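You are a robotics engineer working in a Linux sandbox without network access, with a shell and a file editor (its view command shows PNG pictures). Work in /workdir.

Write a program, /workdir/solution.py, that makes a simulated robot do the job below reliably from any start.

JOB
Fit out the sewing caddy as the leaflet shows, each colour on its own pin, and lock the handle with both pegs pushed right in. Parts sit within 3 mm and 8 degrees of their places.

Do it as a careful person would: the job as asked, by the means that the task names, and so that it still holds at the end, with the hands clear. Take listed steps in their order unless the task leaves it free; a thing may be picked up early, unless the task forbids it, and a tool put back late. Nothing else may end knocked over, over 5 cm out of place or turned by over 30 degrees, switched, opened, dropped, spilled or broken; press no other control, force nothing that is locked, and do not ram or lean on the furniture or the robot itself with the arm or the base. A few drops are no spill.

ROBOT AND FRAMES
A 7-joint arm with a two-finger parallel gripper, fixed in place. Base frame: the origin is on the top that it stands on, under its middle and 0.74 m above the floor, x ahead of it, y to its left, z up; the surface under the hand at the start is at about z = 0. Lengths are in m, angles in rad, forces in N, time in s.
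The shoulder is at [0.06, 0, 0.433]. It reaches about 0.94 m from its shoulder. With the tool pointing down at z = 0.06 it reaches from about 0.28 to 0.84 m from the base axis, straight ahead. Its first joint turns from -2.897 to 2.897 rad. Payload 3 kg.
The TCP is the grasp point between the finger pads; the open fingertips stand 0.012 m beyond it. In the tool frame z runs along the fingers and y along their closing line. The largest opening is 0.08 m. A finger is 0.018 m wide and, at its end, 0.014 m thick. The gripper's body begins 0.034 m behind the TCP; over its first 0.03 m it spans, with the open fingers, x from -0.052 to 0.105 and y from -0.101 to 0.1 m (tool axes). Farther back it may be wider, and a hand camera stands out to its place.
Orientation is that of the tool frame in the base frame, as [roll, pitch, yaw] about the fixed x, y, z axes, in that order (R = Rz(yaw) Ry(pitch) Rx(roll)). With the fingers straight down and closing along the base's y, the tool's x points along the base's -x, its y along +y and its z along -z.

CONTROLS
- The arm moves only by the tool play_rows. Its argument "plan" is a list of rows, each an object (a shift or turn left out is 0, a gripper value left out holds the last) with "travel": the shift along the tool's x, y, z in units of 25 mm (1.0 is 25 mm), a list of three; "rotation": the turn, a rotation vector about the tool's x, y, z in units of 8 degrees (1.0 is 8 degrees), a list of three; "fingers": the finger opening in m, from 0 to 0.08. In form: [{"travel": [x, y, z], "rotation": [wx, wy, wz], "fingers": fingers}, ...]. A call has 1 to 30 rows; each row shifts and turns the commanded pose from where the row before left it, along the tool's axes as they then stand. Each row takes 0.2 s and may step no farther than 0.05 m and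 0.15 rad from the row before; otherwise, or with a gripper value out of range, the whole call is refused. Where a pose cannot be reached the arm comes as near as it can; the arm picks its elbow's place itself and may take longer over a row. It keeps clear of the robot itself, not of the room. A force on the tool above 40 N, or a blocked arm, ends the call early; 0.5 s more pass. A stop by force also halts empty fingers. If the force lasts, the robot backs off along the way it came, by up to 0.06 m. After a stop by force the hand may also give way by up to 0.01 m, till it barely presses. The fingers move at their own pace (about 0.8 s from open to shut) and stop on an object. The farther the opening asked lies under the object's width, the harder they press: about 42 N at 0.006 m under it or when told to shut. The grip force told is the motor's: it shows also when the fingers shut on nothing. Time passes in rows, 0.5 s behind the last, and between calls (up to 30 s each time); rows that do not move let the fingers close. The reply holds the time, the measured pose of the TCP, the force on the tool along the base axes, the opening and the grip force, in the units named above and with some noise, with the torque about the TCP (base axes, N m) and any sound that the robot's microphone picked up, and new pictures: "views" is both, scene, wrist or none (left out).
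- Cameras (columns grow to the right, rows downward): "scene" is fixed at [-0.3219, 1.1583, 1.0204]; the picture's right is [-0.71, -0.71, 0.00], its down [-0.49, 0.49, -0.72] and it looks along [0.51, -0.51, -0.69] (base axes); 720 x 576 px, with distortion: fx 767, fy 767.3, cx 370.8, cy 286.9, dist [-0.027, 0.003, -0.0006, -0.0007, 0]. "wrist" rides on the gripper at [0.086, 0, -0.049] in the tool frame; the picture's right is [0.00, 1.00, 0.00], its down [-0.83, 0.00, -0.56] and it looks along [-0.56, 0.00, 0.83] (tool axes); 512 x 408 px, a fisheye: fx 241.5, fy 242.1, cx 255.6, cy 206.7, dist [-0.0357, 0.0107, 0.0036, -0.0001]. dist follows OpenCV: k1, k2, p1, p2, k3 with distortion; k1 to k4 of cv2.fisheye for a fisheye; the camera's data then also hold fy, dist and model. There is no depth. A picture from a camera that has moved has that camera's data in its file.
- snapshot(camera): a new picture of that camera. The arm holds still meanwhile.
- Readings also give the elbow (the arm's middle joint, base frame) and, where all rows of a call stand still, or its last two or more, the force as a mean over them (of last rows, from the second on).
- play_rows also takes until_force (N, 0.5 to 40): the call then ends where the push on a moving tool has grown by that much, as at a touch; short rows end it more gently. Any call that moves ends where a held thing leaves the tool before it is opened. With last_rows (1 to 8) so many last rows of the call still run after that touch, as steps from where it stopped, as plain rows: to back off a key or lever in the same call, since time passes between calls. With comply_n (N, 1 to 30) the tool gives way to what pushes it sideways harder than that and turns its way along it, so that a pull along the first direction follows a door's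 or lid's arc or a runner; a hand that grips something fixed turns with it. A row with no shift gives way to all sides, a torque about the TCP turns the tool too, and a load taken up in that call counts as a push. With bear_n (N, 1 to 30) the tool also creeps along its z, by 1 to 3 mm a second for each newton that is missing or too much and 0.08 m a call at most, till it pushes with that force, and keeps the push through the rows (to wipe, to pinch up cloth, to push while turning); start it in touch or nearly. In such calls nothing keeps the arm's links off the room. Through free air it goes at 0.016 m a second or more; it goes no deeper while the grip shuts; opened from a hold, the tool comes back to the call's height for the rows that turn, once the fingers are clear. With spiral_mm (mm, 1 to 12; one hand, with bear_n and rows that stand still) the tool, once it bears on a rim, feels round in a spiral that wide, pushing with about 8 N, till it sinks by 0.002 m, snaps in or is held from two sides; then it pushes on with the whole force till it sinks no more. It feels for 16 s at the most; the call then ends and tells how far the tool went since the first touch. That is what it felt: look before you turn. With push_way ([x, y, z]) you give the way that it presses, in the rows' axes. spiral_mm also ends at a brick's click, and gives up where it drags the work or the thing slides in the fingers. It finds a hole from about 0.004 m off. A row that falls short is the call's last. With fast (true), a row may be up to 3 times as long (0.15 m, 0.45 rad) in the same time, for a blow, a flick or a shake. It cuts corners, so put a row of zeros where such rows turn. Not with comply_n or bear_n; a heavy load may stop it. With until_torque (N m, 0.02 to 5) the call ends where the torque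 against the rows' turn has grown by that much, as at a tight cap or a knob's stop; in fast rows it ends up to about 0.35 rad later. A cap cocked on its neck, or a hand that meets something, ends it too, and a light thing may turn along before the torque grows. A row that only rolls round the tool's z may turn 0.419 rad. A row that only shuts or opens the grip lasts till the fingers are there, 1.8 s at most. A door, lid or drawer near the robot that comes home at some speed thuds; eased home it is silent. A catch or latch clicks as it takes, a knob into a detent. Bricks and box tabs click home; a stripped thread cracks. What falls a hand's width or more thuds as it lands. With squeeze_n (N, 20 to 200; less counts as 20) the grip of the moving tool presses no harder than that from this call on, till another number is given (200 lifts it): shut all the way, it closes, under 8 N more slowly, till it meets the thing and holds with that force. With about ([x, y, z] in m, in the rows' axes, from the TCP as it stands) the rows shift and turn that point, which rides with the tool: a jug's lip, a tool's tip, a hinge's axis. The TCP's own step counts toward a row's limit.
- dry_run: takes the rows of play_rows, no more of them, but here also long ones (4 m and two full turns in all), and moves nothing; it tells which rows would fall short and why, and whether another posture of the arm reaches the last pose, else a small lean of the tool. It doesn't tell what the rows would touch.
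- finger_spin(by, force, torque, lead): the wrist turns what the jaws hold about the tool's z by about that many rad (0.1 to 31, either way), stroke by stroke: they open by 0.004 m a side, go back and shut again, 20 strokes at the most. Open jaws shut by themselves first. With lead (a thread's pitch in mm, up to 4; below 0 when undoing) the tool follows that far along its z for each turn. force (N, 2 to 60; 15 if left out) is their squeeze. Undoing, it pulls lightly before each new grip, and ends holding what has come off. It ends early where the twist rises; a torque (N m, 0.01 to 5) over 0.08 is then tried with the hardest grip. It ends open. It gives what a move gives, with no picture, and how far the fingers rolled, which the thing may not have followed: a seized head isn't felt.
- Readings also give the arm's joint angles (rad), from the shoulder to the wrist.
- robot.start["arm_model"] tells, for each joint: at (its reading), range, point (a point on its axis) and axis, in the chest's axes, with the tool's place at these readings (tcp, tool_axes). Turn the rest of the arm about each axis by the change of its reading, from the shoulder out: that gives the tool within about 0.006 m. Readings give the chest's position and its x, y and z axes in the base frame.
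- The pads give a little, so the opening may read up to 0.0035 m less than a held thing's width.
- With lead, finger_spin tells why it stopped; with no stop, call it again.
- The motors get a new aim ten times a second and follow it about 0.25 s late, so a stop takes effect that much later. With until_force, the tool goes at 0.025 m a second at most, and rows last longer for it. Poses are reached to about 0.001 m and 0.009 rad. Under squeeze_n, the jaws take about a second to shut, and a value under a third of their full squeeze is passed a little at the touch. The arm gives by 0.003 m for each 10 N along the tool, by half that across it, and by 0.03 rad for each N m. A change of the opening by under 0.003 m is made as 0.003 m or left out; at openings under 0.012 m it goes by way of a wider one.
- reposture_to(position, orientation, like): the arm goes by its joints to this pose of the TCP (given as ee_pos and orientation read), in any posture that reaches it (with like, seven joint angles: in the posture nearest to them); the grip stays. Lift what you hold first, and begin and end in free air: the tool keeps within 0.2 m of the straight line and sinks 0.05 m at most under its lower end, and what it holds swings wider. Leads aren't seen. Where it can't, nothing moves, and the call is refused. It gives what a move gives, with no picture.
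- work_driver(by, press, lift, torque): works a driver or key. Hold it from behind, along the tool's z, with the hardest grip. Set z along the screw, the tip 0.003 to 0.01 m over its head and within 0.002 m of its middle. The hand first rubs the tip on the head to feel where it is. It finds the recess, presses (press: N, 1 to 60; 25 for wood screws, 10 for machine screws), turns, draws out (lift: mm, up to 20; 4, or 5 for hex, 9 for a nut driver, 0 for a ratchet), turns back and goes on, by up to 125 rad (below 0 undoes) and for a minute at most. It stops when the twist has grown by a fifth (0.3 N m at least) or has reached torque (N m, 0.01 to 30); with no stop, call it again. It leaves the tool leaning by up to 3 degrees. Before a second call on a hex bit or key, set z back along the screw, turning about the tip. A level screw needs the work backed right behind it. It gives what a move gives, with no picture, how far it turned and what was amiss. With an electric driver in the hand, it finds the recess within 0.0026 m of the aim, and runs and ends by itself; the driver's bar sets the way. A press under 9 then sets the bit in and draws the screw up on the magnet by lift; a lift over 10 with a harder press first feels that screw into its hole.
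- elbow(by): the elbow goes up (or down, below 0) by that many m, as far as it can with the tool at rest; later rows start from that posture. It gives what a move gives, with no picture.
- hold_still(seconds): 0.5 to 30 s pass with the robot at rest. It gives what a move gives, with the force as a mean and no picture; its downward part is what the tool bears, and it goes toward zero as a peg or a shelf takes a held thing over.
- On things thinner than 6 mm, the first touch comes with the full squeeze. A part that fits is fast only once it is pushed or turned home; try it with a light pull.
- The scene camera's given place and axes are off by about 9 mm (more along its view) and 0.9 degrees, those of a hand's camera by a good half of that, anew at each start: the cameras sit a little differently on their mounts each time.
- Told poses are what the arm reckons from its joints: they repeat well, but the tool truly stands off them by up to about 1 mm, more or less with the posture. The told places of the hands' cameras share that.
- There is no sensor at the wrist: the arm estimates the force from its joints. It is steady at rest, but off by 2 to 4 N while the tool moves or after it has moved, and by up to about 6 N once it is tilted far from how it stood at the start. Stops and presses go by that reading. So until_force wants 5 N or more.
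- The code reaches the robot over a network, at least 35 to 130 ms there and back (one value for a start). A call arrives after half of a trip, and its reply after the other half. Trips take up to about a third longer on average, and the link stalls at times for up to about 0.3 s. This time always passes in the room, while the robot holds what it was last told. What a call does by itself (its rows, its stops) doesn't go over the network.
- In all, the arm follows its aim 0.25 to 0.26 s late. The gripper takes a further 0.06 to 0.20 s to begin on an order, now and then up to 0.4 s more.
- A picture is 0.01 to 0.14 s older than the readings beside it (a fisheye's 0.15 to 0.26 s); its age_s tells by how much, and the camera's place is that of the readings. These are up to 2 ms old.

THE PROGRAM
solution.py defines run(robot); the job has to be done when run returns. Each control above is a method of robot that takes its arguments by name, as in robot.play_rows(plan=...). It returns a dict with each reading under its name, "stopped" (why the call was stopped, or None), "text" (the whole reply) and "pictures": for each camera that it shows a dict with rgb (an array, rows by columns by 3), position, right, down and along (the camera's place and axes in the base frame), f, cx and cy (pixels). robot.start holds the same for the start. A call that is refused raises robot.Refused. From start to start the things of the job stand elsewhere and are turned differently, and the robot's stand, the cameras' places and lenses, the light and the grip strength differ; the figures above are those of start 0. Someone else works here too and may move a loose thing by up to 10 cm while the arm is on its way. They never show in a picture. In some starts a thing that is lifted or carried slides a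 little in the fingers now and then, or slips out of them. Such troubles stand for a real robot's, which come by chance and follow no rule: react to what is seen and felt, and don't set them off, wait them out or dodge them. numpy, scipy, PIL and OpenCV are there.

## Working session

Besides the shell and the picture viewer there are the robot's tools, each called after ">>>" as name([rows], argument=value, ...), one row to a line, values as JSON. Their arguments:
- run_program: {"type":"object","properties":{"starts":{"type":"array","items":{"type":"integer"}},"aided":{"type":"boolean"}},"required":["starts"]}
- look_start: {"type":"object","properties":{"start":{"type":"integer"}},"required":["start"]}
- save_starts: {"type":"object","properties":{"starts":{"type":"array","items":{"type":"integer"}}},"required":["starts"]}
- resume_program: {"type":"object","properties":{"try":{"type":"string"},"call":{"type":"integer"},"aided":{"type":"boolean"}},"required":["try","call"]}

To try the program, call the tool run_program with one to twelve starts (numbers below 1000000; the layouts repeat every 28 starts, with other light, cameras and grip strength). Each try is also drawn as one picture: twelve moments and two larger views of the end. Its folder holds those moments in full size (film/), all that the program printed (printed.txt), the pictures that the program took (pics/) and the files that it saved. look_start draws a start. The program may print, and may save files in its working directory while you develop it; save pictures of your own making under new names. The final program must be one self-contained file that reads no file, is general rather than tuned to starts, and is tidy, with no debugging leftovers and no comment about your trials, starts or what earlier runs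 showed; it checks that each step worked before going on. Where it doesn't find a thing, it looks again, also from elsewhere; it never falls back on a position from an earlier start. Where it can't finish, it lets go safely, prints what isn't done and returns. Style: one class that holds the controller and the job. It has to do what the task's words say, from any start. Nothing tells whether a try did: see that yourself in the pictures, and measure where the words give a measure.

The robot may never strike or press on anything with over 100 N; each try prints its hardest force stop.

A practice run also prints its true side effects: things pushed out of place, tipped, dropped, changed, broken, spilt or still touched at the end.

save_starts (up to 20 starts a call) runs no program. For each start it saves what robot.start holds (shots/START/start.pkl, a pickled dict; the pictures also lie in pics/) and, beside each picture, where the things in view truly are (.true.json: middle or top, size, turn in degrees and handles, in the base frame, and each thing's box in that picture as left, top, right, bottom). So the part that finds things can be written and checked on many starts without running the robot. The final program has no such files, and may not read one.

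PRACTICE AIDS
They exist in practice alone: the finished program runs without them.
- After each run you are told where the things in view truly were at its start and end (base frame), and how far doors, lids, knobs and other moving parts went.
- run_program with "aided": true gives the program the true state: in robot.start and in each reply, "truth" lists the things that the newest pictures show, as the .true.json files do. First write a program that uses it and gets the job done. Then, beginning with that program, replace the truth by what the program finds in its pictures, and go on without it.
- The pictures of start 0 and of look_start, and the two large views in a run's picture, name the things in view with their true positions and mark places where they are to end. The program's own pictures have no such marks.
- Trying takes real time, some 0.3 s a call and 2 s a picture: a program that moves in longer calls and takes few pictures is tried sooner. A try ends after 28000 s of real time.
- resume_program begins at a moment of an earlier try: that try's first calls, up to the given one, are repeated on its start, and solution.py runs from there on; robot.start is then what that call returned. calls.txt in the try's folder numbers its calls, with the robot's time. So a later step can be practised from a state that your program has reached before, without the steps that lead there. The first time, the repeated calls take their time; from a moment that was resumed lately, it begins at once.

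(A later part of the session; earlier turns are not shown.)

```bash
cd /workdir/dev; cat src/40_fit.py src/42_find.py
```

```text
    # ------------------------------------------------------------ seeing

    def view_of(self, picture, on_hand=True):
        """Prepares a picture. For the hand's camera, its told place and the tool's reading are averaged."""
        light = cv2.GaussianBlur((picture["rgb"].astype(np.float32) / 255) ** GAMMA, (0, 0), 0.6)
        tool = blend(self.tool, told_camera(picture) @ inverse(self.told_mount), 0.5) if on_hand else self.tool
        tones = tones_of(light)
        if on_hand not in self.tints:
            self.tints[on_hand] = mat_tone(tones)
        return SimpleNamespace(
            lens=picture, light=light, tones=tones - self.tints[on_hand], grain=grain_of(light), on_hand=on_hand,
            tool=tool, opening=self.opening, nudge=np.zeros(6),
            slack=slack(0.2, 0.2, 0.07, 0.07) if on_hand else slack(10, 15, 1, 1))

    def look(self):
        """A picture of the hand's camera, taken at rest."""
        self.lead([self.aim] * 2, views="wrist")
        return self.view_of(self.reply["pictures"]["wrist"])

    def camera(self, view):
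        return (view.tool @ self.mount if view.on_hand else told_camera(view.lens)) @ twist(view.nudge)

    @staticmethod
    def placed(item, view):
        return view.tool @ item.pose if item.held else item.pose

    def in_sight(self, points, view):
        """Which points lie in the picture and behind no known thing."""
        camera, lens = self.camera(view), view.lens
        pixels, eye = project(lens, camera, points), camera[:3, 3]
        seen = ((pixels > 4) & (pixels < np.array(view.light.shape[1::-1]) - 5)).all(1)
        if view.on_hand:
            seen &= norm(pixels - (lens["cx"], lens["cy"]), axis=1) < 1.01 * lens["f"]
        screens = [(other.shape, self.placed(other, view)) for other in self.things
                   if other.pose is not None and other is not self.table and other is not self.rests]
        for shape, where in screens + [(BODY, view.tool), (fingers(view.opening), view.tool)]:
            rays = points[seen] - eye
            seen[seen] = cast(shape, where, eye, unit(rays))[0] > norm(rays, axis=1) - 1.5 * MM
        return seen

    def edges(self, item, view, spacing=3.5):
        """The visible points and directions of a thing's outline, about `spacing` pixels apart."""
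        if item is self.caddy:
            self.follow_caddy()
        where, eye = self.placed(item, view), self.camera(view)[:3, 3]
        away = max(norm(apply(where, item.shape.middle) - eye), 1.2 * item.shape.radius)
        points, tangents = outline(item.shape, where, eye, spacing * away / view.lens["f"])
        points = apply(where, points)
        seen = self.in_sight(points, view)
        return points[seen], tangents[seen] @ where[:3, :3].T

    def match(self, view, camera, points, tangents, reach):
        """Finds the best edge within `reach` pixels across each outline point.

        Gives how far it is, how that changes as the point moves, and how much it is to be trusted.
        """
        pixels = project(view.lens, camera, points)
        spans = (project(view.lens, camera, points[:, None] + 1e-6 * np.eye(3)) - pixels[:, None]) / 1e-6
        ways = unit((spans * tangents[..., None]).sum(1))
        normals = ways[:, ::-1] * (1, -1)
        ticks = np.arange(-reach - 1, reach + 1.01, 0.5)
        lines = pixels[:, None] + ticks[:, None] * normals[:, None]
        profile = sum(sample(view.light, lines + side * ways[:, None]) for side in (-1.2, 0, 1.2)) / 3
        profile /= (profile.mean((1, 2), keepdims=True) + 0.003) ** 0.7
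        slope = norm(profile[:, 2:] - profile[:, :-2], axis=2)
        before, peak, after = slope[:, :-2], slope[:, 1:-1], slope[:, 2:]
        merit = peak * (peak >= before) * (peak > after) * np.exp(-2 * (ticks[2:-2] / reach) ** 2)
        best = np.arange(len(points)), merit.argmax(1)
        between = 0.25 * (before - after)[best] / ((before - 2 * peak + after)[best] - 1e-9)
        offsets = ticks[2:-2][best[1]] + np.clip(between, -0.5, 0.5)
        trust = np.clip((peak[best] - 0.04) / 0.16, 0, 1) * (merit[best] > 0) / (1 + (4 * offsets / reach) ** 2)
        return offsets, (spans * normals[:, None]).sum(2), trust

    def refine(self, slacks, views, reaches=(4, 3, 2, 1.5), calibrate=False):
        """Fits things, given as pairs with their slack, to the edges in the views.

        With `calibrate`, the place of the hand's camera is fitted too, helped by the finger pads.
        """
        sigma = np.concatenate([given for _, given in slacks] + [view.slack for view in views]
                               + [slack(6, 8, 0.7, 0.7) if calibrate else FIXED])
        moved = np.array([np.zeros(6) for _ in slacks] + [view.nudge for view in views] + [np.zeros(6)])
        for reach in reaches:
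            normal, pull = np.diag(sigma ** -2), -moved.ravel() / sigma ** 2
            pivots = [pose(place=apply(item.pose, item.shape.middle) * (not item.held)) for item, _ in slacks]
            for j, view in enumerate(views, len(slacks)):
                marks = [(*self.edges(item, view), i, item.held) for i, (item, _) in enumerate(slacks)]
                if calibrate and view.on_hand:
                    points, tangents = pad_edges(view.opening)
                    marks.append((apply(view.tool, points), tangents @ view.tool[:3, :3].T, None, True))
                for points, tangents, i, held in marks:
                    camera = view.tool @ self.mount if held and view.on_hand else self.camera(view)
                    offsets, slopes, trust = self.match(view, camera, points, tangents, reach)
                    jacobian = np.zeros((len(points), len(moved), 6))
                    if i is not None:
                        jacobian[:, i] = levers(view.tool @ pivots[i] if held else pivots[i], points, slopes)
                    jacobian[:, j] = -levers(camera, points, slopes) * (not held)
                    jacobian[:, -1] = -levers(camera, points, slopes) * view.on_hand
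                    jacobian = jacobian.reshape(-1, len(sigma))
                    normal += jacobian.T @ (jacobian * trust[:, None])
                    pull += jacobian.T @ (trust * offsets)
            steps = np.linalg.solve(normal, pull).reshape(-1, 6)
            moved += steps
            for (item, _), pivot, step in zip(slacks, pivots, steps):
                item.pose = pivot @ twist(step) @ inverse(pivot) @ item.pose
            for view, nudge in zip(views, moved[len(slacks):]):
                view.nudge = nudge.copy()
            self.mount = self.mount @ twist(steps[-1])

    # ------------------------------------------------------------ finding

    def colour_match(self, item, view, offsets):
        """How well a thing's faces show their colours, less what shows of its own colour around it."""
        camera, where, shape = self.camera(view), self.placed(item, view), item.shape
        eye, middle = camera[:3, 3], apply(where, shape.middle)
        rays = unit(apply(along(middle - eye, middle), DISC * shape.radius) - eye)
        depth, faces = cast(shape, where, eye, rays)
        spots = eye + rays * np.where(faces < 0, norm(middle - eye), depth)[:, None]
        seen = self.in_sight(spots, view)
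        spots, faces, rays = spots[seen], faces[seen], rays[seen]
        if shape is THIMBLE:
            dull = mirrored(shape, where, spots, faces, rays)[:, 2] < 0
            faces[dull & (np.array(shape.colours)[faces] == "shine")] = -1
        tones = sample(view.tones, project(view.lens, camera, spots + offsets[:, None]))
        colours = np.array([COLOURS[name] for name in shape.colours])
        inside = likeness(tones[:, faces >= 0], colours[faces[faces >= 0]]).sum(1)
        beside = likeness(tones[:, faces < 0], np.array(COLOURS[item.mark[0]])).sum(1) if item.mark else 0
        return inside / ((faces >= 0).sum() + beside + 1)

    def agreement(self, item, views, offsets=np.zeros((1, 3)), by_edges=0.5):
        """How well the views show the thing, from 0 to 1, with its pose shifted by each of the offsets.

        A divider's short edges count more: only they tell where it is along its length.
        """
        edge, colour, count = np.zeros(len(offsets)), np.zeros(len(offsets)), 0
        for view in views:
            points, tangents = self.edges(item, view, max(2.5, 60 * item.shape.radius))
            if len(points) > 4:
                camera = self.camera(view)
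                ahead, pixels = (project(view.lens, camera, points + step * tangents) for step in (1e-5, 0))
                dx, dy = unit(ahead - pixels).T
                grain = sample(view.grain, project(view.lens, camera, points + offsets[:, None]))
                weights = 1 + 3 * ("divider" in item.name) * (np.abs(tangents @ self.placed(item, view)[:3, 0]) < 0.5)
                edge += (grain * np.c_[dx * dx - dy * dy, 2 * dx * dy]).sum(2) @ weights
                colour += self.colour_match(item, view, offsets) * weights.sum()
                count += weights.sum()
        return np.maximum(edge, 0) ** by_edges * colour ** (1 - by_edges) / (count + 6 * len(views) + 1)

    def best_of(self, item, views, guesses, offsets, keep=3, by_edges=0.5):
        """Tries the guesses, each shifted by all the offsets, and gives the best poses."""
        tried = []
        for item.pose in guesses:
            scores = self.agreement(item, views, offsets, by_edges)
            tried.append((scores.max(), shift(*offsets[scores.argmax()]) @ item.pose))
        return [where for _, where in sorted(tried, key=lambda pair: -pair[0])[:keep]]

    def polish(self, item, views, guesses, freedom):
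        """Fits the thing from each guess and keeps the best; gives its agreement."""
        fitted = []
        for item.pose in guesses:
            self.refine([(item, freedom)], views, (5, 4, 3, 2))
            fitted.append((self.agreement(item, views)[0], item.pose))
        score, item.pose = max(fitted, key=lambda pair: pair[0])
        return score

    def ground_plan(self, views, heights):
        """Level grids round the robot, and a function that tells how the views agree on a colour there."""
        grid = np.stack(np.meshgrid(*GROUND, heights, indexing="ij"), -1)
        points, sightings, voters = grid.reshape(-1, 3), [], np.full(grid.size // 3, 0.5)
        within = self.mat.pose is None or distance(WORKPLACE, self.mat.pose, points) < 0
        for view in views:
            camera = self.camera(view)
            near = np.flatnonzero(within & (norm(points - camera[:3, 3], axis=1) < (0.55 if view.on_hand else 3)))
            near = near[self.in_sight(points[near], view)]
            sightings.append((near, sample(view.tones, project(view.lens, camera, points[near]))))
            voters[near] += 1

        def votes(colour):
            total = np.zeros(len(points))
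            for seen, tones in sightings:
                total[seen] += likeness(tones, np.array(COLOURS[colour]))
            return (total / voters).reshape(grid.shape[:3]).max(2)

        return grid[:, :, 0] * (1, 1, 0), votes

    @staticmethod
    def best_oblong(grid, evidence, half, hollow=(0, 0)):
        """The level pose at which an oblong of this half length and width, less a hollow, covers most evidence."""
        ticks = np.arange(-round(norm(half) / CELL), round(norm(half) / CELL) + 1) * CELL
        window, fits = np.dstack(np.meshgrid(ticks, ticks, indexing="ij")), []
        for spin in (turn("z", angle) for angle in np.arange(0, 180, 1.5) * DEG):
            outer, inner = ((np.abs(window @ spin[:2, :2]) < size).all(2).astype(float) for size in (half, hollow))
            sums = cv2.filter2D(evidence, -1, outer - inner)
            fits.append((sums.max(), shift(*grid.reshape(-1, 3)[sums.argmax()]) @ spin))
        return max(fits, key=lambda fit: fit[0])[1]

    def find_mat(self, views):
        """Finds the mat and, by the leaflet on it, which way it faces; gives the lesser agreement."""
        self.set_mat(None)
        grid, votes = self.ground_plan(views, [MAT_TOP * MM])
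        evidence, fits = votes("mat") - 0.7 * votes("table") - 0.05, []
        for where in self.best_oblong(grid, evidence, MAT.boxes[1, 1, :2]) @ HALF_TURNS:
            self.set_mat(where)
            fits.append((min(self.agreement(item, views, by_edges=0)[0] for item in (self.mat, self.leaflet)), where))
        score, where = max(fits, key=lambda fit: fit[0])
        self.set_mat(where)
        return score

    def set_mat(self, where):
        self.mat.pose = self.table.pose = self.rests.pose = where
        self.leaflet.pose = None if where is None else where @ LEAFLET_ON_MAT

    def find_caddy(self, views):
        """Finds the caddy afresh by its rim, the same way round as before if it is known; tells whether it shows."""
        last, self.caddy.pose = self.caddy.pose, None
        self.follow_caddy()
        grid, votes = self.ground_plan(views, [MAT_TOP * MM + CADDY_OUTSIDE[2] - 3 * MM])
        places = self.best_oblong(grid, ridges(votes("walnut")), CADDY_OUTSIDE[:2], CADDY_INSIDE) @ HALF_TURNS
        guesses = [shift(z=7.5 * MM) @ place @ turn("z", k * DEG) for place in places for k in (-3, 0, 3)
                   if last is None or gap(place, last)[1] < 90 * DEG]
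        guesses = self.best_of(self.caddy, views, guesses, 3 * SQUARE)
        score = self.polish(self.caddy, views, guesses, slack(5, 3, 2, 3))
        if score < SEEN:
            self.caddy.pose = last
        self.follow_caddy()
        return score >= SEEN

    def follow_caddy(self):
        for part in self.parts:
            if part.fitted is not None:
                part.pose = None if self.caddy.pose is None else self.caddy.pose @ part.fitted

    def find_pads(self, views):
        """Sets the hand's camera roughly, so that the dark pads show where they should."""
        ticks = np.arange(-15, 15.1, 1.5) * MM
        offsets, contrast = np.array(list(product(ticks, repeat=3))), 0
        for view in views:
            points = pad_edges(view.opening)[0] - offsets[:, None]
            outer, inner = (sample(view.tones[..., 2], project(view.lens, self.mount, points + side * PAD_NORMALS))
                            for side in SIDES)
            contrast = contrast + (outer - inner).mean(1)
        self.mount = shift(*offsets[contrast.argmax()]) @ self.mount
        self.refine([], views, (3, 2), calibrate=True)

    def ground(self, points):
        """How high the table, the mat, its rests or the caddy are at these points."""
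        eye = points.mean(0) + 3 * UP
        rays = unit(points - eye)
        return eye[2] + rays[:, 2] * np.min([cast(item.shape, item.pose, eye, rays)[0]
                                             for item in (self.table, self.mat, self.rests, self.caddy)], 0)

    def rested(self, part, axis, place):
        """The pose of a small part with its axis that way, its mark over the place and its foot on the ground."""
        where = along(axis, place - part.mark[1] * MM * axis)
        return shift(z=self.ground(place[None])[0] - apply(where, part.points)[:, 2].min()) @ where

    def vacant(self, places, heights):
        """Which places have no known part, nor the leaflet or the robot's stand, at any of these heights."""
        columns = np.array([places + height * UP for height in heights])
        return np.all([distance(other.shape, other.pose, columns, 0.01).min(0) > 4 * MM for other in self.obstacles()
                       if other.name not in ("table", "mat", "rests", "caddy")], 0)

    def on_mat(self, points):
        return distance(MAT, self.mat.pose, points * (1, 1, 0) + 7 * MM * UP) < 0

    def over_caddy(self, points):
        return (np.abs(apply(inverse(self.caddy.pose), points)[..., :2]) < CADDY_INSIDE).all(-1)

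    def blobs(self, part, grid, votes):
        """The places where a small part's colour shows most as a patch of its size, clear of known things."""
        votes, size = cv2.GaussianBlur(votes(part.mark[0]), (0, 0), 0.7), round(part.shape.radius / CELL) + 1
        ring = cv2.circle(np.zeros((2 * size + 1,) * 2, np.uint8), (size, size), size, 1)
        votes, places = (votes - 0.85 * cv2.dilate(votes, ring)).ravel(), grid.reshape(-1, 3)
        votes *= self.vacant(places, np.arange(0.012, 0.1, 0.015)) * (1 - 0.6 * self.over_caddy(places))
        for _ in range(5):
            best = votes.argmax()
            yield places[best], votes[best]
            votes[norm(places - places[best], axis=1) < 18 * MM] = 0

    def fit_small(self, part, views, place):
        """Fits a small part in any attitude that it could keep at this place; gives its agreement."""
        rough = [self.rested(part, axis, place) for axis in [UP, *SPINS[::3, :3, 0]]]
        mark = part.mark[1] * MM * UP
        place = apply(self.best_of(part, views, rough, 6 * SQUARE, keep=1, by_edges=0.2)[0], mark)
        level = np.ptp(self.ground(place + part.shape.radius * SPINS[:, :3, 0])) < 2 * MM
        guesses = [self.rested(part, axis, place) for axis in ATTITUDES[:2 + len(SPINS) if level else None]]
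        fits = []
        for guess in self.best_of(part, views, guesses, 2.5 * CUBE, keep=4):
            score, axis = self.polish(part, views, [guess], LOOSE), part.pose[:3, 2]
            if abs(axis[2]) > np.cos((30 if level else 6) * DEG):
                upright = self.rested(part, UP * np.sign(axis[2]), apply(part.pose, mark))
                score = self.polish(part, views, [upright], RESTING)
            elif abs(axis[2]) > 0.25:
                score *= 0.6 if level else 0.9
            if distance(CADDY, self.caddy.pose, apply(part.pose, part.points)).min() < -3 * MM:
                score *= 0.5
            if part.shape is PEG and self.over_caddy(part.pose[:3, 3]):
                score *= 0.6
            where, part.pose = part.pose, None
            fits.append((score * self.vacant(apply(where, [mark]), [0])[0], where))
        score, part.pose = max(fits, key=lambda fit: fit[0])
        return score

    def find_small(self, part, views, plan):
        """Tries the part's last place, then the likeliest patches of its colour; gives the best agreement."""
        fits, places = [], list(self.blobs(part, *plan))
        if part.last is not None:
            places.insert(0, (apply(part.last, part.mark[1] * MM * UP) * (1, 1, 0), max(places[0][1], 0.01)))
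        for place, strength in places:
            if fits and (fits[-1][0] > SURE or strength < 0.25 * fits[0][2]):
                break
            fits.append((self.fit_small(part, views, place), part.pose, strength))
        score, part.pose, _ = max(fits, key=lambda fit: fit[0] * max(fit[2], 0) ** 0.2)
        return score

    def fit_long(self, part, views, guesses, freedom):
        """The agreement and pose of a long part's best fit from these guesses; it may not run through a thing."""
        score = self.polish(part, views, guesses, freedom)
        core = apply(part.pose, part.points * (1, 0, 1))
        overlap = sum((distance(other.shape, other.pose, core) < -1.5 * MM).mean()
                      for other in self.obstacles() if other is not part and other is not self.rests)
        return score * max(1 - 4 * overlap, 0), part.pose

    def fit_standing(self, part, views, guess):
        guesses = [guess @ turn("z", k * DEG) for k in (-4, -2, 0, 2, 4)]
        return self.fit_long(part, views, self.best_of(part, views, guesses, 2.5 * SQUARE, keep=2), slack(3, 1, 1, 2))

    def fit_tumbled(self, part, views, standing):
        """Fits a long part that has fallen over near this standing pose, or on to something there."""
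        middle = shift(*part.shape.middle)
        centre = standing @ shift(z=0.06)
        guesses = [centre @ turn("z", yaw * DEG) @ turn("x", roll * DEG) @ inverse(middle)
                   for yaw in range(-21, 22, 3) for roll in (0, 30, -30, 60, -60, 75, -75, 90, -90, 105, -105)]
        offsets = np.array(list(product([0], range(-90, 91, 4), range(-57, 4, 4)))) * MM @ standing[:3, :3].T
        slides = np.array(list(product(range(-44, 45, 2), (-2, 0, 2), (-2, 0, 2)))) * MM @ standing[:3, :3].T
        fits = []
        for rough in self.best_of(part, views, guesses, offsets, keep=6, by_edges=0.3):
            rough = shift(z=max(-apply(rough, part.points)[:, 2].min(), 0)) @ rough
            guesses = [rough @ middle @ turn("y", y * DEG) @ turn("z", z * DEG) @ flip @ inverse(middle)
                       for y, z in [(0, 0), *product((-5, -1.5, 1.5, 5), repeat=2)] for flip in (np.eye(4), FLIP)]
            fits.append(self.fit_long(part, views, self.best_of(part, views, guesses, slides, keep=2), LOOSE))
        return max(fits, key=lambda fit: fit[0])

    def find_long(self, part, views):
        """Finds a divider or the handle standing in its rest or under its last place; else anywhere, or fallen."""
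        places = [self.mat.pose @ part.rest]
        if part.last is not None:
            places.append(shift(*apply(part.last, part.shape.middle)[:2], MAT_TOP * MM)
                          @ turn("z", np.arctan2(*part.last[1::-1, 0])))
        fits = [self.fit_standing(part, views, place) for place in places]
        if part.last is not None:
            fits.append(self.fit_long(part, views, self.best_of(part, views, [part.last], 2 * CUBE, keep=1), LOOSE))
        if max(score for score, _ in fits) < SURE:
            part.pose = None
            top = MAT_TOP * MM + part.points[:, 2].max() - 5 * MM
            grid, votes = self.ground_plan(views, [top])
            evidence = votes(part.shape.colours[0]) * self.vacant(grid, [top]) * self.on_mat(grid)
            where = self.best_oblong(grid, ridges(evidence), (part.points[:, 0].max(), 5 * MM))
            fits.append(self.fit_standing(part, views, shift(z=MAT_TOP * MM) @ where))
        if max(score for score, _ in fits) < SURE:
            fits.append(self.fit_tumbled(part, views, places[-1]))
        score, part.pose = max(fits, key=lambda fit: fit[0])
        return score

    def fit_seated(self, part, views):
        """Fits a part as being in its seat at any depth, a divider also with one end up; gives its agreement."""
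        seat = self.caddy.pose @ part.seat
        axis, tips = seat[:3, 2], np.linspace(-0.5, 0.5, 9) * part.entry / part.points[:, 0].max()
        guesses = [seat @ shift(z=4 * MM) @ turn("y", tip) for tip in (tips if "divider" in part.name else [0])]
        guesses = self.best_of(part, views, guesses, np.arange(-4, part.entry / MM)[:, None] * MM * axis, keep=2)
        score = self.polish(part, views, guesses, np.r_[0.4 * MM + 3 * MM * np.abs(axis), [2 * DEG] * 3])
        if "divider" in part.name and self.off_seat(part)[1] > part.entry - 5 * MM:
            slides = np.arange(-20, 21)[:, None] * MM * part.pose[:3, 0]
            score = self.polish(part, views, self.best_of(part, views, [part.pose], slides, keep=1), RESTING)
        return score

    def find_parts(self, parts, views):
        """Finds these parts in the views; those that don't show are left without a pose."""
        for part in parts:
            part.pose = None
        plan = self.ground_plan(views, np.array([12, 25, 45, 70]) * MM)
        for part in sorted(parts, key=lambda part: -part.shape.radius):
            fits = [(self.find_small(part, views, plan) if part.mark else self.find_long(part, views), part.pose)]
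            if part.last is not None and gap(part.last, self.caddy.pose @ part.seat)[0] < part.entry + 0.03:
                fits.append((1.2 * self.fit_seated(part, views), part.pose))
            score, where = max(fits, key=lambda fit: fit[0])
            part.sure = score > SURE and abs(where[2, 2]) > 0.99 and part.shape is not THIMBLE
            part.pose, part.last = (where, where) if score > SEEN else (None, part.last)

    def track(self, item, views, ways, freedom, by_edges=0.8):
        """Refits a thing that may have slid a little along these ways; gives its agreement."""
        offsets = np.array(list(product(range(-9, 10), repeat=len(ways)))) @ ways * 1.5 * MM
        scores = self.agreement(item, views, offsets @ views[0].tool[:3, :3].T if item.held else offsets)
        slid = shift(*offsets[scores.argmax()]) @ item.pose
        score = self.polish(item, views, [item.pose], freedom)
        stayed = item.pose
        if gap(slid, stayed)[0] > (1 if item is self.caddy else 2.5) * MM:
            if self.polish(item, views, [slid], np.maximum(freedom, RESTING)) < 1.12 * score:
                item.pose = stayed
        return self.agreement(item, views, by_edges=by_edges)[0]
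```

```bash
cd /workdir/dev; cat src/45_look.py src/50_plan.py
```

```text
    # ------------------------------------------------------------ looking round

    def look_at(self, target, away, side, slope):
        """A list of one picture of a level frame's origin, from that side; empty if the hand can't get there."""
        ray = (target @ turn("z", side * DEG) @ turn("y", slope * DEG))[:3, 2]
        goals = along(-ray, target[:3, 3] + away * ray) @ SPINS @ inverse(GAZE)
        cost, joints = self.rate(goals[:, None], self.opening)
        cost += 0.15 * np.abs(joints - self.joints).max(1)
        for best in np.argsort(cost)[:3]:
            if np.isfinite(cost[best]) and self.reach(goals[best], joints[best]):
                return [self.look()]
        return []

    def look_round(self, point, away):
        target = pose(self.mat.pose[:3, :3], point)
        return [view for side in (-45, 45, 135, 225)
                for view in self.look_at(target, away, side, 30) or self.look_at(target, away + 0.03, side, 10)]

    def tour(self):
        """Pictures of the whole workplace; the fingers' changing gap helps to place the camera."""
        views = []
        for ((x, y), away, side, slope), opening in zip(TOUR, TOUR_OPENINGS):
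            if abs(opening - self.opening) > 5 * MM:
                self.grip(opening)
            views += self.look_at(self.mat.pose @ shift(x * MM, y * MM, 0.02), away * MM, side, slope)
        require(len(views) > 3, "the hand cannot get round the mat")
        return views

    def locate_mat(self):
        """Finds the mat in the scene's picture, with the arm moved aside if need be."""
        picture = self.robot.start["pictures"]["scene"]
        for aside in (0.25, -0.25, 0, None):
            self.tints.clear()
            if self.find_mat([self.view_of(picture, on_hand=False)]) > 0.12:
                return
            self.set_mat(None)
            require(aside is not None, "the mat is not to be seen")
            goal = shift(*HUB) @ shift(0, aside, 0.4) @ turn("y", np.pi)
            self.travel(goal, self.postures(goal[None])[0][0])
            picture = self.robot.snapshot(camera="scene")["pictures"]["scene"]

    def survey(self):
        """Finds the mat, the caddy and the parts, and learns how the hand's camera sits."""
        self.locate_mat()
        for part in self.parts:
            part.pose = None if part.mark else self.mat.pose @ part.rest
        views = self.tour()
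        self.find_pads(views)
        require(self.find_mat(views) > 0.12, "the mat is not to be seen from the hand")
        guesses = [self.mat.pose @ turn("z", k * DEG) for k in (-1, 0, 1)]
        self.polish(self.mat, views, self.best_of(self.mat, views, guesses, 3 * SQUARE, keep=1), slack(5, 0.3, 0.1, 1))
        self.set_mat(self.mat.pose)
        require(self.find_caddy(views), "the caddy is not to be seen")
        self.refine([(self.caddy, slack(3, 2, 2, 1))], views, (4, 3, 2, 1.5), calibrate=True)
        for peg in self.parts[-2:]:
            peg.last = self.mat.pose @ peg.rest
        self.find_parts(self.parts, views)
        self.pair_pegs()
        return True

    def pair_pegs(self):
        """Gives each peg the seat at its own end of the caddy."""
        one, other = self.parts[-2:]
        ends = [0 if peg.pose is None else (inverse(self.caddy.pose) @ peg.pose)[0, 3] for peg in (one, other)]
        if ends[0] < ends[1]:
            one.seat, other.seat = other.seat, one.seat

    def lose(self, part, why):
        part.last, part.pose, part.sure = part.pose, None, False
        raise RuntimeError(f"the {part.name} {why}")

    def search(self, part):
        """Looks round a part's last place, then over the mat, then round the rest of the table."""
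        self.grip(0.08)
        if part.last is not None:
            target = apply(part.last, part.shape.middle) * (1, 1, 0) + 0.02 * UP
            away = part.shape.radius + (0.2 if part.pose is None else 0.14)
            self.find_parts([part], self.look_round(target, away))
        if part.pose is None:
            self.find_parts([part], self.tour())
        for place in apply(self.mat.pose, OUTSKIRTS):
            if part.pose is None:
                self.find_parts([part], self.look_round(place, 0.27))
        require(part.pose is not None, f"the {part.name} is not to be seen")

    def check_caddy(self, views):
        """Refits the caddy, or finds it anew if it has been moved. Views from very near are left out."""
        last = self.caddy.pose
        views = [view for view in views if distance(CADDY, last, self.camera(view)[None, :3, 3]) > 42 * MM]
        if views and self.track(self.caddy, views, np.eye(3)[:2], STEADY) < 1.2 * SEEN:
            self.caddy.pose = last
            self.move(shift(z=max(0.2 - self.aim[2, 3], 0.03)) @ self.aim)
            self.find_caddy(self.look_round(last[:3, 3], 0.33))
            raise RuntimeError("the caddy was not where it had been")
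        self.follow_caddy()

    # ------------------------------------------------------------ planning

    def best_way(self, part, places, paths, opening, extra=0):
        cost, joints = self.rate(np.stack(paths, 1), opening, part)
        best = np.argmin(cost + extra)
        return Way((cost + extra)[best], places[best], paths[0][best], joints[best], opening)

    @staticmethod
    def holds_for(part):
        return part.holds + part.rescues * int(part.pose[2, 2] < 0.95)

    def best_pick(self, part, hold):
        """The best way to take the part with this hold; where room is short, with less play and finer turns.

        A divider may be rocked a little in its rests, which lets the hand lean off what is near.
        """
        def way_to(turns, play, extra):
            places = (part.pose @ turns[:, None] @ part.alike @ hold.rock).reshape(-1, 4, 4)
            goals = places @ hold.pose
            paths = [*(goals @ shift(z=-HOVER * share) for share in (1, 0.5, 0.2)), shift(z=0.04) @ goals, goals]
            if hold.play and not part.mark:
                extra = np.where(places[:, 2, 2] > part.pose[2, 2], extra, np.inf)
            return self.best_way(part, places, paths, hold.width + hold.play + play, extra)

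        if "divider" in part.name and part.pose[2, 2] >= 0.95:
            return way_to(ROCKS, 2 * PLAY, np.arange(6) > 1)
        way = way_to(FINE_SPINS[:1], PLAY, 0)
        return way if np.isfinite(way.cost) else way_to(FINE_SPINS[:3 if part.mark else 1], PLAY / 2, 3)

    def best_place(self, part, hold, errand):
        """The best of an errand's places to bring the part to, coming along its z or from above."""
        goals = errand.places @ hold.pose
        backs = [errand.places @ shift(z=errand.entry * share) @ hold.pose for share in (1, 0.5)]
        first = errand.places @ shift(z=errand.entry + 12 * MM) @ hold.pose if errand.entry else shift(z=0.02) @ goals
        paths = [first, *backs, shift(z=0.04) @ first, goals @ shift(z=-0.03), goals]
        return self.best_way(part, errand.places, paths, hold.width + 5 * MM, errand.extra)

    def plan(self, part, errands):
        """The hold and the errand that together cost least, or None."""
        holds, picks, best = self.holds_for(part), {}, Plan(np.inf, None, None, None)
        tilts = [hold.cost + tilt_cost(part.pose @ part.alike @ hold.rock @ hold.pose).min() for hold in holds]
        floors = [(tilt + errand.cost + tilt_cost(errand.places @ hold.pose).min(), k, errand)
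                  for k, (tilt, hold) in enumerate(zip(tilts, holds)) for errand in errands
                  if not (hold.rough and errand.entry)]
        for floor, k, errand in sorted(floors, key=lambda row: row[0]):
            if floor + 0.3 >= best.cost:
                break
            hold = holds[k]
            if k not in picks:
                picks[k] = self.best_pick(part, hold)
            cost = hold.cost + picks[k].cost + errand.cost
            if cost < best.cost:
                cost += self.best_place(part, hold, errand).cost
                best = min(best, Plan(cost, hold, picks[k], errand), key=lambda plan: plan.cost)
        return best if best.hold else None

    def seating(self, part):
        """The errand of bringing the part to its seat. A peg stops short, for the hand to clear the handle."""
        short = 10 * MM * (part.shape is PEG)
        return Errand(0, self.caddy.pose @ part.seat @ shift(z=short) @ part.alike[:len(SPINS)], part.entry - short)

    def free_spots(self, part, turns, hand=None):
        """Poses on the mat, first those where the part is most clear of things and of a hand at this pose."""
        spots = (self.mat.pose @ SPOTS[:, None] @ turns).reshape(-1, 4, 4)
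        points = apply(spots, part.points[::len(part.points) // 60])
        points = np.hstack([points, points * (1, 1, 0) + 40 * MM * UP])
        reach = norm((spots[:, :3, 3] - self.pivots[0])[:, :2], axis=1)
        way = norm(spots[:, :3, 3] - (self.tool if part.held else part.pose)[:3, 3], axis=1)
        cost = np.where(self.on_mat(points).all(1), (reach - 0.5) ** 2 / 2 + way / 16, np.inf)
        for other in self.obstacles() + [thing("hand", PALM, hand)] * (hand is not None):
            if other is not part and other is not self.mat and other is not self.table:
                ample = 0.04 if other is self.rests or other is self.leaflet and not part.mark else 0.14
                room = distance(other.shape, other.pose, points, ample).min(1)
                cost += np.where(room > 6 * MM, (1 - room / ample) ** 2 * ample, np.inf)
        return spots[[k for k in np.argsort(cost)[::3] if np.isfinite(cost[k])]]

    def regrasp_costs(self, part, places):
        """How hard it is, from each of these places on the mat, to take the part with a hold that suits its seat."""
        seats, costs = self.seating(part).places, []
        tilts = np.array([tilt_cost(places[0] @ part.alike @ hold.pose) + tilt_cost(seats @ hold.pose).min()
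                          for hold in part.holds])
        for k, variant in np.argwhere(tilts < tilts.min() + 0.01):
            if part.holds[k].cost < 3:
                goals = places @ part.alike[variant] @ part.holds[k].pose
                paths = np.stack([goals @ shift(z=-HOVER), goals], 1)
                costs.append(self.rate(paths, part.holds[k].width + PLAY, part)[0])
        return np.min(costs, 0)

    def shifting(self, part, hand=None):
        """Errands of putting the part down in a free spot: upright or on its side, or nearly so."""
        tipping = np.arctan2(part.points[:, 0].max(), part.shape.middle[2])
        stands = [(0, 0), (1.5, 0.3 * tipping), (3.5, 0.55 * tipping), (5, 90 * DEG), (7, 106 * DEG)]
        stands = [(0, 90 * DEG), (2, 128 * DEG)] if part.shape is PEG else stands if part.mark else stands[:1]
        spots = self.free_spots(part, SPINS[:1] if part.mark else SPINS[:12:2], hand)[:12]
        turns, errands = SPINS[::6] if part.mark else HALF_TURNS, []
        for k in range(0, len(spots), 3):
            frames, extra = (spots[k:k + 3, None] @ SPINS[::2 if part.mark else len(SPINS)]).reshape(-1, 4, 4), 0
            for cost, tilt in stands:
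                places = frames @ shift(z=-apply(turn("y", tilt), part.points)[:, 2].min()) @ turn("y", tilt)
                if tilt == 90 * DEG:
                    extra = self.regrasp_costs(part, places).repeat(len(turns))
                places = (places[:, None] @ turns).reshape(-1, 4, 4)
                errands.append(Errand(7 + cost + k / 2 + 8 * part.shifts, places, 0, extra))
        return errands + self.relaying(part)

    def relaying(self, part):
        """The errand, for a fallen long part, of laying it where it can be raised: a divider on the caddy's rim."""
        if part.mark or (self.tool @ part.pose if part.held else part.pose)[2, 2] >= 0.95:
            return []
        if part.shape is HANDLE:
            places = self.free_spots(part, SPINS[::2] @ at(0, 62.5, 7.8, "x", 90))[:60]
        else:
            places = self.caddy.pose @ [at(x, y, 53, "z", yaw) @ turn("x", 90 * DEG) for x, y, yaw in LEDGES]
            places = places[self.least_distance(apply(places, part.points), 0.01, part) > -1 * MM]
        if not len(places):
            return []
        costs, seats = [], self.seating(part).places
        for hold, variant in product(part.rescues, part.alike):
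            goals = places @ variant @ hold.rock @ hold.pose
            if tilt_cost(goals[0]) + (tilt := tilt_cost(seats @ hold.pose).min()) < 5.5:
                paths = np.stack([goals @ shift(z=-HOVER), goals], 1)
                costs.append(hold.cost + tilt + self.rate(paths, hold.width + hold.play + PLAY, part)[0])
        extra = np.min(costs, 0).repeat(2)
        return [Errand(7 + 8 * part.shifts, (places[:, None] @ HALF_TURNS).reshape(-1, 4, 4), 0, extra)]

    def effort(self, part):
        """The least cost of taking the part, with any hold, plus the least of seating it, with any other."""
        pick = place = np.inf
        for hold in self.holds_for(part):
            if hold.cost < pick:
                pick = min(pick, hold.cost + self.best_pick(part, hold).cost)
            if hold.cost < place:
                place = min(place, hold.cost + self.best_place(part, hold, self.seating(part)).cost)
        return pick + place

    def best_plan(self, part):
        """Straight to the seat if that is easy; else a stop on the mat, for a better hold, is weighed too."""
        plan = self.plan(part, [self.seating(part)])
        if part.shifts < 4 and (plan.cost > 7 if plan else np.isfinite(self.effort(part))):
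            plan = self.plan(part, [self.seating(part), *self.shifting(part)])
        return plan

    def shoving(self, step):
        """The best way for the parted fingertips to come up to the caddy's wall, to push it by this step."""
        wall = shift(*-unit(step) * CADDY_OUTSIDE + 35 * MM * UP) @ turn("z", np.arctan2(step[1], step[0]))
        leans = np.array([shift(-14 * MM) @ turn("y", lean) for lean in LEANS])
        goals = (self.caddy.pose @ wall @ leans[:, None] @ HALF_TURNS @ FLIP @ shift(z=-12 * MM)).reshape(-1, 4, 4)
        return self.best_way(None, goals, [goals @ shift(z=-HOVER * share) for share in (1, 0.5, 0)], 0.04)

    def shove_cost(self, part, step):
        """How hard it is to push the caddy by this step, and after that to fit the part and the pegs."""
        cost, where = self.shoving(step).cost, self.caddy.pose
        self.caddy.pose = where @ shift(*step)
        self.follow_caddy()
        footprint = apply(self.caddy.pose, skin(CADDY, 8 * MM)) * (1, 1, 0) + 14 * MM * UP
        loose = [other for other in self.parts if other.fitted is None and other.pose is not None]
        if any(distance(other.shape, other.pose, footprint).min() < 0 for other in (self.rests, self.leaflet, *loose)):
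            cost = np.inf
        for other in loose:
            if np.isfinite(cost) and (other is part or other.shape is PEG):
                cost += min(self.effort(other), np.inf if other is part else 50)
        self.caddy.pose = where
        self.follow_caddy()
        return cost
```

```bash
cd /workdir/dev; cat src/60_hand.py src/70_job.py
```

```text
    # ------------------------------------------------------------ handling

    def take(self, part, plan):
        """Picks the part up, after a last look at it."""
        hold, width = plan.hold.pose, plan.hold.width
        variant = inverse(part.pose) @ plan.pick.where
        self.grip(plan.pick.opening)
        self.travel(plan.pick.first, plan.pick.joints)
        if self.track(part, [self.look()], np.eye(3)[:2], RESTING, by_edges=0.5) < SEEN:
            self.lose(part, "is not where it had been")
        goal = part.pose @ variant @ hold
        self.move(goal @ shift(z=-HOVER / 2), rest=1)
        self.feel(goal, 2 * MM, 8)
        if gap(self.tool, goal)[0] > 3 * MM:
            self.lose(part, "cannot be got at")
        self.grip(0)
        if not -4.5 * MM < self.opening - width < 4.5 * MM:
            self.lose(part, "did not come between the fingers")
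        part.pose = twist(untwist(inverse(self.tool) @ goal) * (1, 0, 1, 0, 1, 0)) @ inverse(hold)
        part.held = True
        self.move(shift(z=36 * MM) @ self.aim, pace=3 * MM, rest=0)

    def let_go(self, part):
        part.pose, part.held = self.tool @ part.pose, False

    def release(self, part):
        self.let_go(part)
        self.grip(self.opening + 6 * MM)
        self.move(self.aim @ shift(z=-40 * MM), pace=4 * MM)

    def track_held(self, part, views):
        """Refits the held part, which is likeliest to have slid downward; gives its agreement."""
        down = self.tool[2, :3] * (1, 0, 1)
        ways = np.eye(3)[::2] if part.mark else down[None]
        return self.track(part, views, ways, IN_HAND + np.r_[np.abs(down) * MM, 0, 0, 0])

    def carry(self, part, errands):
        """Carries the held part to just before the best of the errands' places, and gives that place."""
        hold = Hold(0, inverse(part.pose), self.opening)
        ways = [(self.best_place(part, hold, errand), errand.cost) for errand in errands]
        way = min(ways, key=lambda pair: pair[0].cost + pair[1])[0]
        require(np.isfinite(way.cost), f"the hand cannot bring the {part.name} to its place")
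        self.travel(way.first, way.joints)
        return way.where

    def insert(self, part):
        """Carries the part to its seat and puts it in, feeling round if it meets a rim.

        A long part goes in with a swirl: with one end on a rim it would tip in the fingers unfelt.
        """
        errand = self.seating(part)
        seat, entry = inverse(self.caddy.pose) @ self.carry(part, [errand]), errand.entry

        def goal(back, aside=(0, 0)):
            return self.caddy.pose @ seat @ shift(*aside, back) @ inverse(part.pose)

        def short():
            return (inverse(self.caddy.pose @ seat) @ self.tool @ part.pose)[2, 3]

        if part.shape is PEG:
            self.move(shift(z=35 * MM) @ self.aim)
        for aside in [None, *PROBES[part.tries:]]:
            views = [self.look()]
            self.check_caddy(views)
            require(self.track_held(part, views) > SEEN, f"the {part.name} sits badly in the fingers")
            if aside is None:
                self.move(goal(entry + 4 * MM), pace=2 * MM)
                continue
            self.move(goal(entry + 3 * MM, aside), pace=2 * MM)
            swirl = zip(np.linspace(entry + 1 * MM, entry - 9 * MM, len(SWIRL)), aside + 1.2 * MM * unit(SWIRL))
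            if part.mark or self.lead([goal(*row) for row in swirl] + [goal(entry - 9 * MM, aside)], until_force=18):
                self.feel(goal(-1 * MM, aside), 1.5 * MM, 14 if part.shape is PEG else 8)
            if short() < max(entry - 6 * MM, entry / 2) + 2 * MM * (part.shape is PEG):
                for force in (12, 18, 24):
                    if short() > 1.5 * MM:
                        self.lead([goal(short() - 2.5 * MM, beside) for beside in [*SWIRL, (0, 0), (0, 0)]])
                        self.feel(goal(-force * GIVE), 1.5 * MM, force)
                part.tries, part.presses = part.tries + 1, 0
                return self.release(part)
            self.move(goal(entry + 4 * MM, aside), pace=2 * MM)
        raise RuntimeError(f"the {part.name} does not go in")

    def set_down(self, part, *errands):
        place = self.carry(part, errands)
        self.track_held(part, [self.look()])
        goal = place @ inverse(part.pose)
        self.move(shift(z=8 * MM) @ goal, pace=3 * MM)
        self.feel(shift(z=-1.5 * MM) @ goal, 1 * MM, 6)
        self.release(part)
        part.pose, part.last, part.sure, part.shifts = place, place, False, part.shifts + 1

    def press(self, part):
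        """Pushes a part that has started in its seat home, with the shut fingertips.

        The push from above reaches well past the seat, as a caddy that overhangs the mat rocks away.
        """
        back, opening = self.off_seat(part)[1], 8 * MM * (part.shape is BOBBIN)
        errand = Errand(0, self.caddy.pose @ part.seat @ part.alike[:len(SPINS)], max(back, 1 * MM))
        top = shift(20 * MM * (part.shape is CROSS_DIVIDER), 0, part.points[:, 2].max())
        holds = [top @ turn("y", lean) @ FLIP @ shift(-8 * MM * np.sign(lean), 0, -11 * MM) for lean in LEANS]
        way, hold = min(((self.best_place(part, Hold(0, hold, opening - 5 * MM), errand), hold) for hold in holds),
                        key=lambda pair: pair[0].cost)
        require(np.isfinite(way.cost), f"the fingers cannot get behind the {part.name}")
        self.grip(opening)
        self.travel(way.first, way.joints)
        self.move(way.where @ shift(z=back + 4 * MM) @ hold, pace=3 * MM)
        self.feel(way.where @ shift(z=-(6 if part.shape is PEG else 16) * MM) @ hold, 1 * MM, 18 + 6 * bool(part.presses))
        part.presses += 1
        self.move(way.first, pace=3 * MM)
        self.grip(0.06)
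        self.move(self.aim @ shift(z=-30 * MM))

    def shove(self, step):
        """Pushes the caddy over the mat by this step, and finds it again."""
        way = self.shoving(step)
        self.grip(way.opening)
        self.travel(way.first, way.joints)
        self.move(way.where, pace=4 * MM)
        self.caddy.shoved, step = True, self.caddy.pose[:3, :3] @ step
        self.feel(shift(*step + 5 * MM * unit(step)) @ way.where, 2 * MM, 28)
        self.move(shift(*-8 * MM * unit(step)) @ self.aim, pace=3 * MM)
        self.move(self.aim @ shift(z=-HOVER), pace=5 * MM)
        self.grip(0.08)
        self.caddy.pose = shift(*step) @ self.caddy.pose
        self.follow_caddy()
        require(self.find_caddy(self.look_round(self.caddy.pose[:3, 3], 0.32)), "the caddy is not to be seen")

    def off_seat(self, part):
        """How far the part is beside its seat, how far its higher end is back from it, and how far it is askew."""
        where = inverse(self.caddy.pose @ part.seat) @ part.pose
        offsets = apply(where, part.ends) - part.shape.middle
        askew = max(slant((where @ part.alike)[:, :3, 2]).min(), 0 if part.mark else np.arccos(min(abs(where[0, 0]), 1)))
        return np.array([norm(offsets.mean(0)[:2]), offsets[:, 2].max(), askew])

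    def is_home(self, part, leeway=1):
        limits = np.array([2.5 * MM, 1.2 * MM if part.shape is PEG else 2 * MM, 6 * DEG])
        return (self.off_seat(part) < leeway * limits).all()

    def check_seat(self, part):
        """Measures how the part that was just let go sits; a long one or a peg is looked at from its side too."""
        views = [self.look()]
        if not part.mark or part.shape is PEG:
            target = self.caddy.pose @ part.seat @ shift(*part.shape.middle)
            target[:3, :3] = self.caddy.pose[:3, :3] if part.mark else target[:3, :3]
            away = 0.16 if part.mark else 0.22
            views += self.look_at(target, away, -90, 40) or self.look_at(target, away, 90, 40)
        self.check_caddy(views)
        if self.fit_seated(part, views) < SEEN:
            self.lose(part, "is not in its seat")
        part.last = part.pose

    # ------------------------------------------------------------ the job

    def make_way(self, part):
        """Moves off the one loose part that keeps the hand from this one or from its seat, or else the caddy."""
        ends = np.array([where[:3, 3] + height * UP for where in (part.pose, self.caddy.pose @ part.seat)
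                         for height in (0.03, 0.1)])
        loose = [other for other in self.parts if other is not part and other.fitted is None and other.pose is not None]
        for other in sorted(loose, key=lambda other: distance(other.shape, other.pose, ends, 0.5).min())[:4]:
            where, other.pose = other.pose, None
            plan = self.best_plan(part)
            other.pose = where
            if plan := plan and self.plan(other, self.shifting(other, plan.pick.where @ plan.hold.pose)):
                self.take(other, plan)
                self.set_down(other, plan.errand)
                return self.search(other)
        part.sure = False
        costs = [np.inf if self.caddy.shoved else self.shove_cost(part, step) for step in SHOVES]
        require(np.isfinite(min(costs)), f"there is no way to grasp the {part.name}")
        self.shove(SHOVES[np.argmin(costs)])

    def advance(self, part):
        """Does the next thing that the part needs."""
        started = (self.off_seat(part) < (3 * MM, part.entry - (2 if part.mark else 5) * MM, 10 * DEG)).all()
        if started and (part.presses < 2 or part.shape is PEG):
            self.press(part)
        elif plan := self.best_plan(part):
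            self.take(part, plan)
            if not plan.errand.entry:
                return self.set_down(part, plan.errand)
            self.insert(part)
        else:
            return self.make_way(part)
        self.check_seat(part)

    def recover(self):
        """Gets the hand free after a mishap, putting down what it holds."""
        for part in self.in_hand():
            self.set_down(part, *self.shifting(part))
        if self.tool[2, 3] < 0.15:
            self.grip(self.opening + PLAY)
            self.feel(self.aim @ shift(z=-40 * MM), 4 * MM, 15)

    def persist(self, step, *arguments):
        """Repeats a step till it tells that it is done, starting afresh after each mishap."""
        self.whim, troubled = 0, False
        for _ in range(ATTEMPTS):
            try:
                if troubled:
                    self.recover()
                troubled = False
                if step(*arguments):
                    return
            except RuntimeError as mishap:
                print(f"Trying again: {mishap}.")
                self.whim, troubled = self.whim + 0.7, True
        raise RuntimeError("no attempt is left")

    def install(self, part):
        """Takes a part one step nearer to its seat; tells whether it is home."""
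        if not part.sure:
            self.search(part)
            part.sure = True
        if not self.is_home(part):
            self.advance(part)
        if part.sure and self.is_home(part):
            part.fitted = inverse(self.caddy.pose) @ part.pose
        return part.fitted is not None

    def inspect(self):
        """Looks the caddy over from all sides, and marks the parts that no longer sit right."""
        self.grip(0.08)
        views = self.look_round(apply(self.caddy.pose, (0, 0, 0.04)), 0.26)
        require(len(views) > 1, "the hand cannot get round the caddy")
        self.check_caddy(views)
        for part in [part for part in self.parts if part.fitted is not None]:
            if self.fit_seated(part, views) < SEEN / 2 or not self.is_home(part, leeway=2):
                part.last, part.fitted, part.sure = part.pose, None, False
        return True

    def fit_out(self, parts):
        """Installs these parts in their order, and sees to it that they have stayed in place."""
        for looked_over in (False, True):
            if looked_over:
                self.persist(self.inspect)
            for part in parts:
                if part.fitted is None:
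                    self.persist(self.install, part)

    def retire(self):
        """Lets go of what is still held, where it is safe, and lifts the hand clear."""
        try:
            self.recover()
        except RuntimeError:
            for part in self.in_hand():
                self.feel(shift(z=-self.tool[2, 3]) @ self.aim, 4 * MM, 6)
                self.release(part)
        self.feel(shift(z=max(0.2 - self.tool[2, 3], 0.02)) @ self.aim, 5 * MM, 15)

    def run(self):
        try:
            self.persist(self.survey)
            self.fit_out(self.parts[:-3])
            self.fit_out(self.parts)
        except RuntimeError as mishap:
            print(f"Giving up: {mishap}.")
        with suppress(RuntimeError):
            self.retire()
        left = [part.name for part in self.parts if part.fitted is None]
        print(f"Not fitted: {', '.join(left)}." if left else "The caddy is fitted out and its handle locked.")


def run(robot):
    CaddyFitter(robot).run()
```

```bash
cd /workdir; head -c 300 solution.py; tail -5 solution.py
```

```text
"""Fits out the sewing caddy.

Every thing is modelled as boxes and turned pieces. The models are found in the pictures by
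colour and outline, fitted to the edges there, and used to pick grasps that clear the rest.
"""
from collections import namedtuple
from contextlib import suppress
from itertools        try:
            for p in F.parts[done:] if done>13 else [p]:F.persist(F.install,p)
        except RuntimeError as e:print('gave up',e)
        F.retire();print([p.name for p in F.parts[done:] if p.fitted is not None],'fitted')
    dev_run(R(),go)
```

>>> resume_program(try="029_start230", call=47, aided=true)

```text
start 230: the program ran to its end; ended at 779 s after 174 calls; force stops 0; side effects: none; picture: runs/040_start230/film.png
truly, at the start (base frame, m): sewing caddy middle [0.534, -0.201, 0.038], turned 87.0 degrees; long divider middle [0.5, -0.383, 0.027], turned 180.0 degrees; cross divider middle [0.775, -0.323, 0.027], turned -90.0 degrees; cross divider middle [0.715, -0.323, 0.027], turned -90.0 degrees; red cotton reel middle [0.225, -0.313, 0.035], turned 180.0 degrees; orange cotton reel middle [0.275, -0.313, 0.035], turned 135.0 degrees; yellow cotton reel middle [0.211, -0.383, 0.035], turned 154.0 degrees; green cotton reel middle [0.354, -0.017, 0.026], turned 34.0 degrees; blue cotton reel middle [0.225, -0.238, 0.035], turned 180.0 degrees; purple cotton reel middle [0.279, -0.206, 0.035], turned -175.0 degrees; wound bobbin middle [0.179, -0.281, 0.015], turned 125.0 degrees; pincushion middle [0.185, -0.163, 0.038], turned 180.0 degrees; needle case middle [0.1, -0.286, 0.011], turned 95.0 degrees; steel thimble middle [0.179, -0.326, 0.021], turned 83.0 degrees; carrying handle middle [0.838, -0.278, 0.072], turned -90.0 degrees; locking peg middle [0.721, -0.164, 0.026], turned 0.0 degrees
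truly, at the end (base frame, m): sewing caddy middle [0.574, -0.2, 0.038], turned 87.0 degrees; long divider middle [0.525, -0.364, 0.02], turned 180.0 degrees; cross divider middle [0.775, -0.323, 0.027], turned -90.0 degrees; cross divider middle [0.715, -0.323, 0.027], turned -90.0 degrees; red cotton reel middle [0.225, -0.313, 0.035], turned 180.0 degrees; orange cotton reel middle [0.275, -0.313, 0.035], turned 135.0 degrees; yellow cotton reel middle [0.211, -0.383, 0.035], turned 154.0 degrees; green cotton reel middle [0.354, -0.017, 0.026], turned 34.0 degrees; blue cotton reel middle [0.225, -0.238, 0.035], turned 180.0 degrees; purple cotton reel middle [0.279, -0.206, 0.035], turned -175.0 degrees; wound bobbin middle [0.179, -0.281, 0.015], turned 125.0 degrees; pincushion middle [0.185, -0.163, 0.038], turned 180.0 degrees; needle case middle [0.1, -0.286, 0.011], turned 95.0 degrees; steel thimble middle [0.179, -0.326, 0.021], turned 83.0 degrees; carrying handle middle [0.838, -0.278, 0.072], turned -90.0 degrees; locking peg middle [0.722, -0.164, 0.026], turned 0.0 degrees
Trying again: there is no way to grasp the long divider.
Trying again: there is no way to grasp the long divider.
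Trying again: there is no way to grasp the long divider.
Trying again: there is no way to grasp the long divider.
Trying again: there is no way to grasp the long divider.
Trying again: there is no way to grasp the long divider.
Trying again: there is no way to grasp the long divider.
Trying again: there is no way to grasp the long divider.
gave up no attempt is left
[] fitted
```

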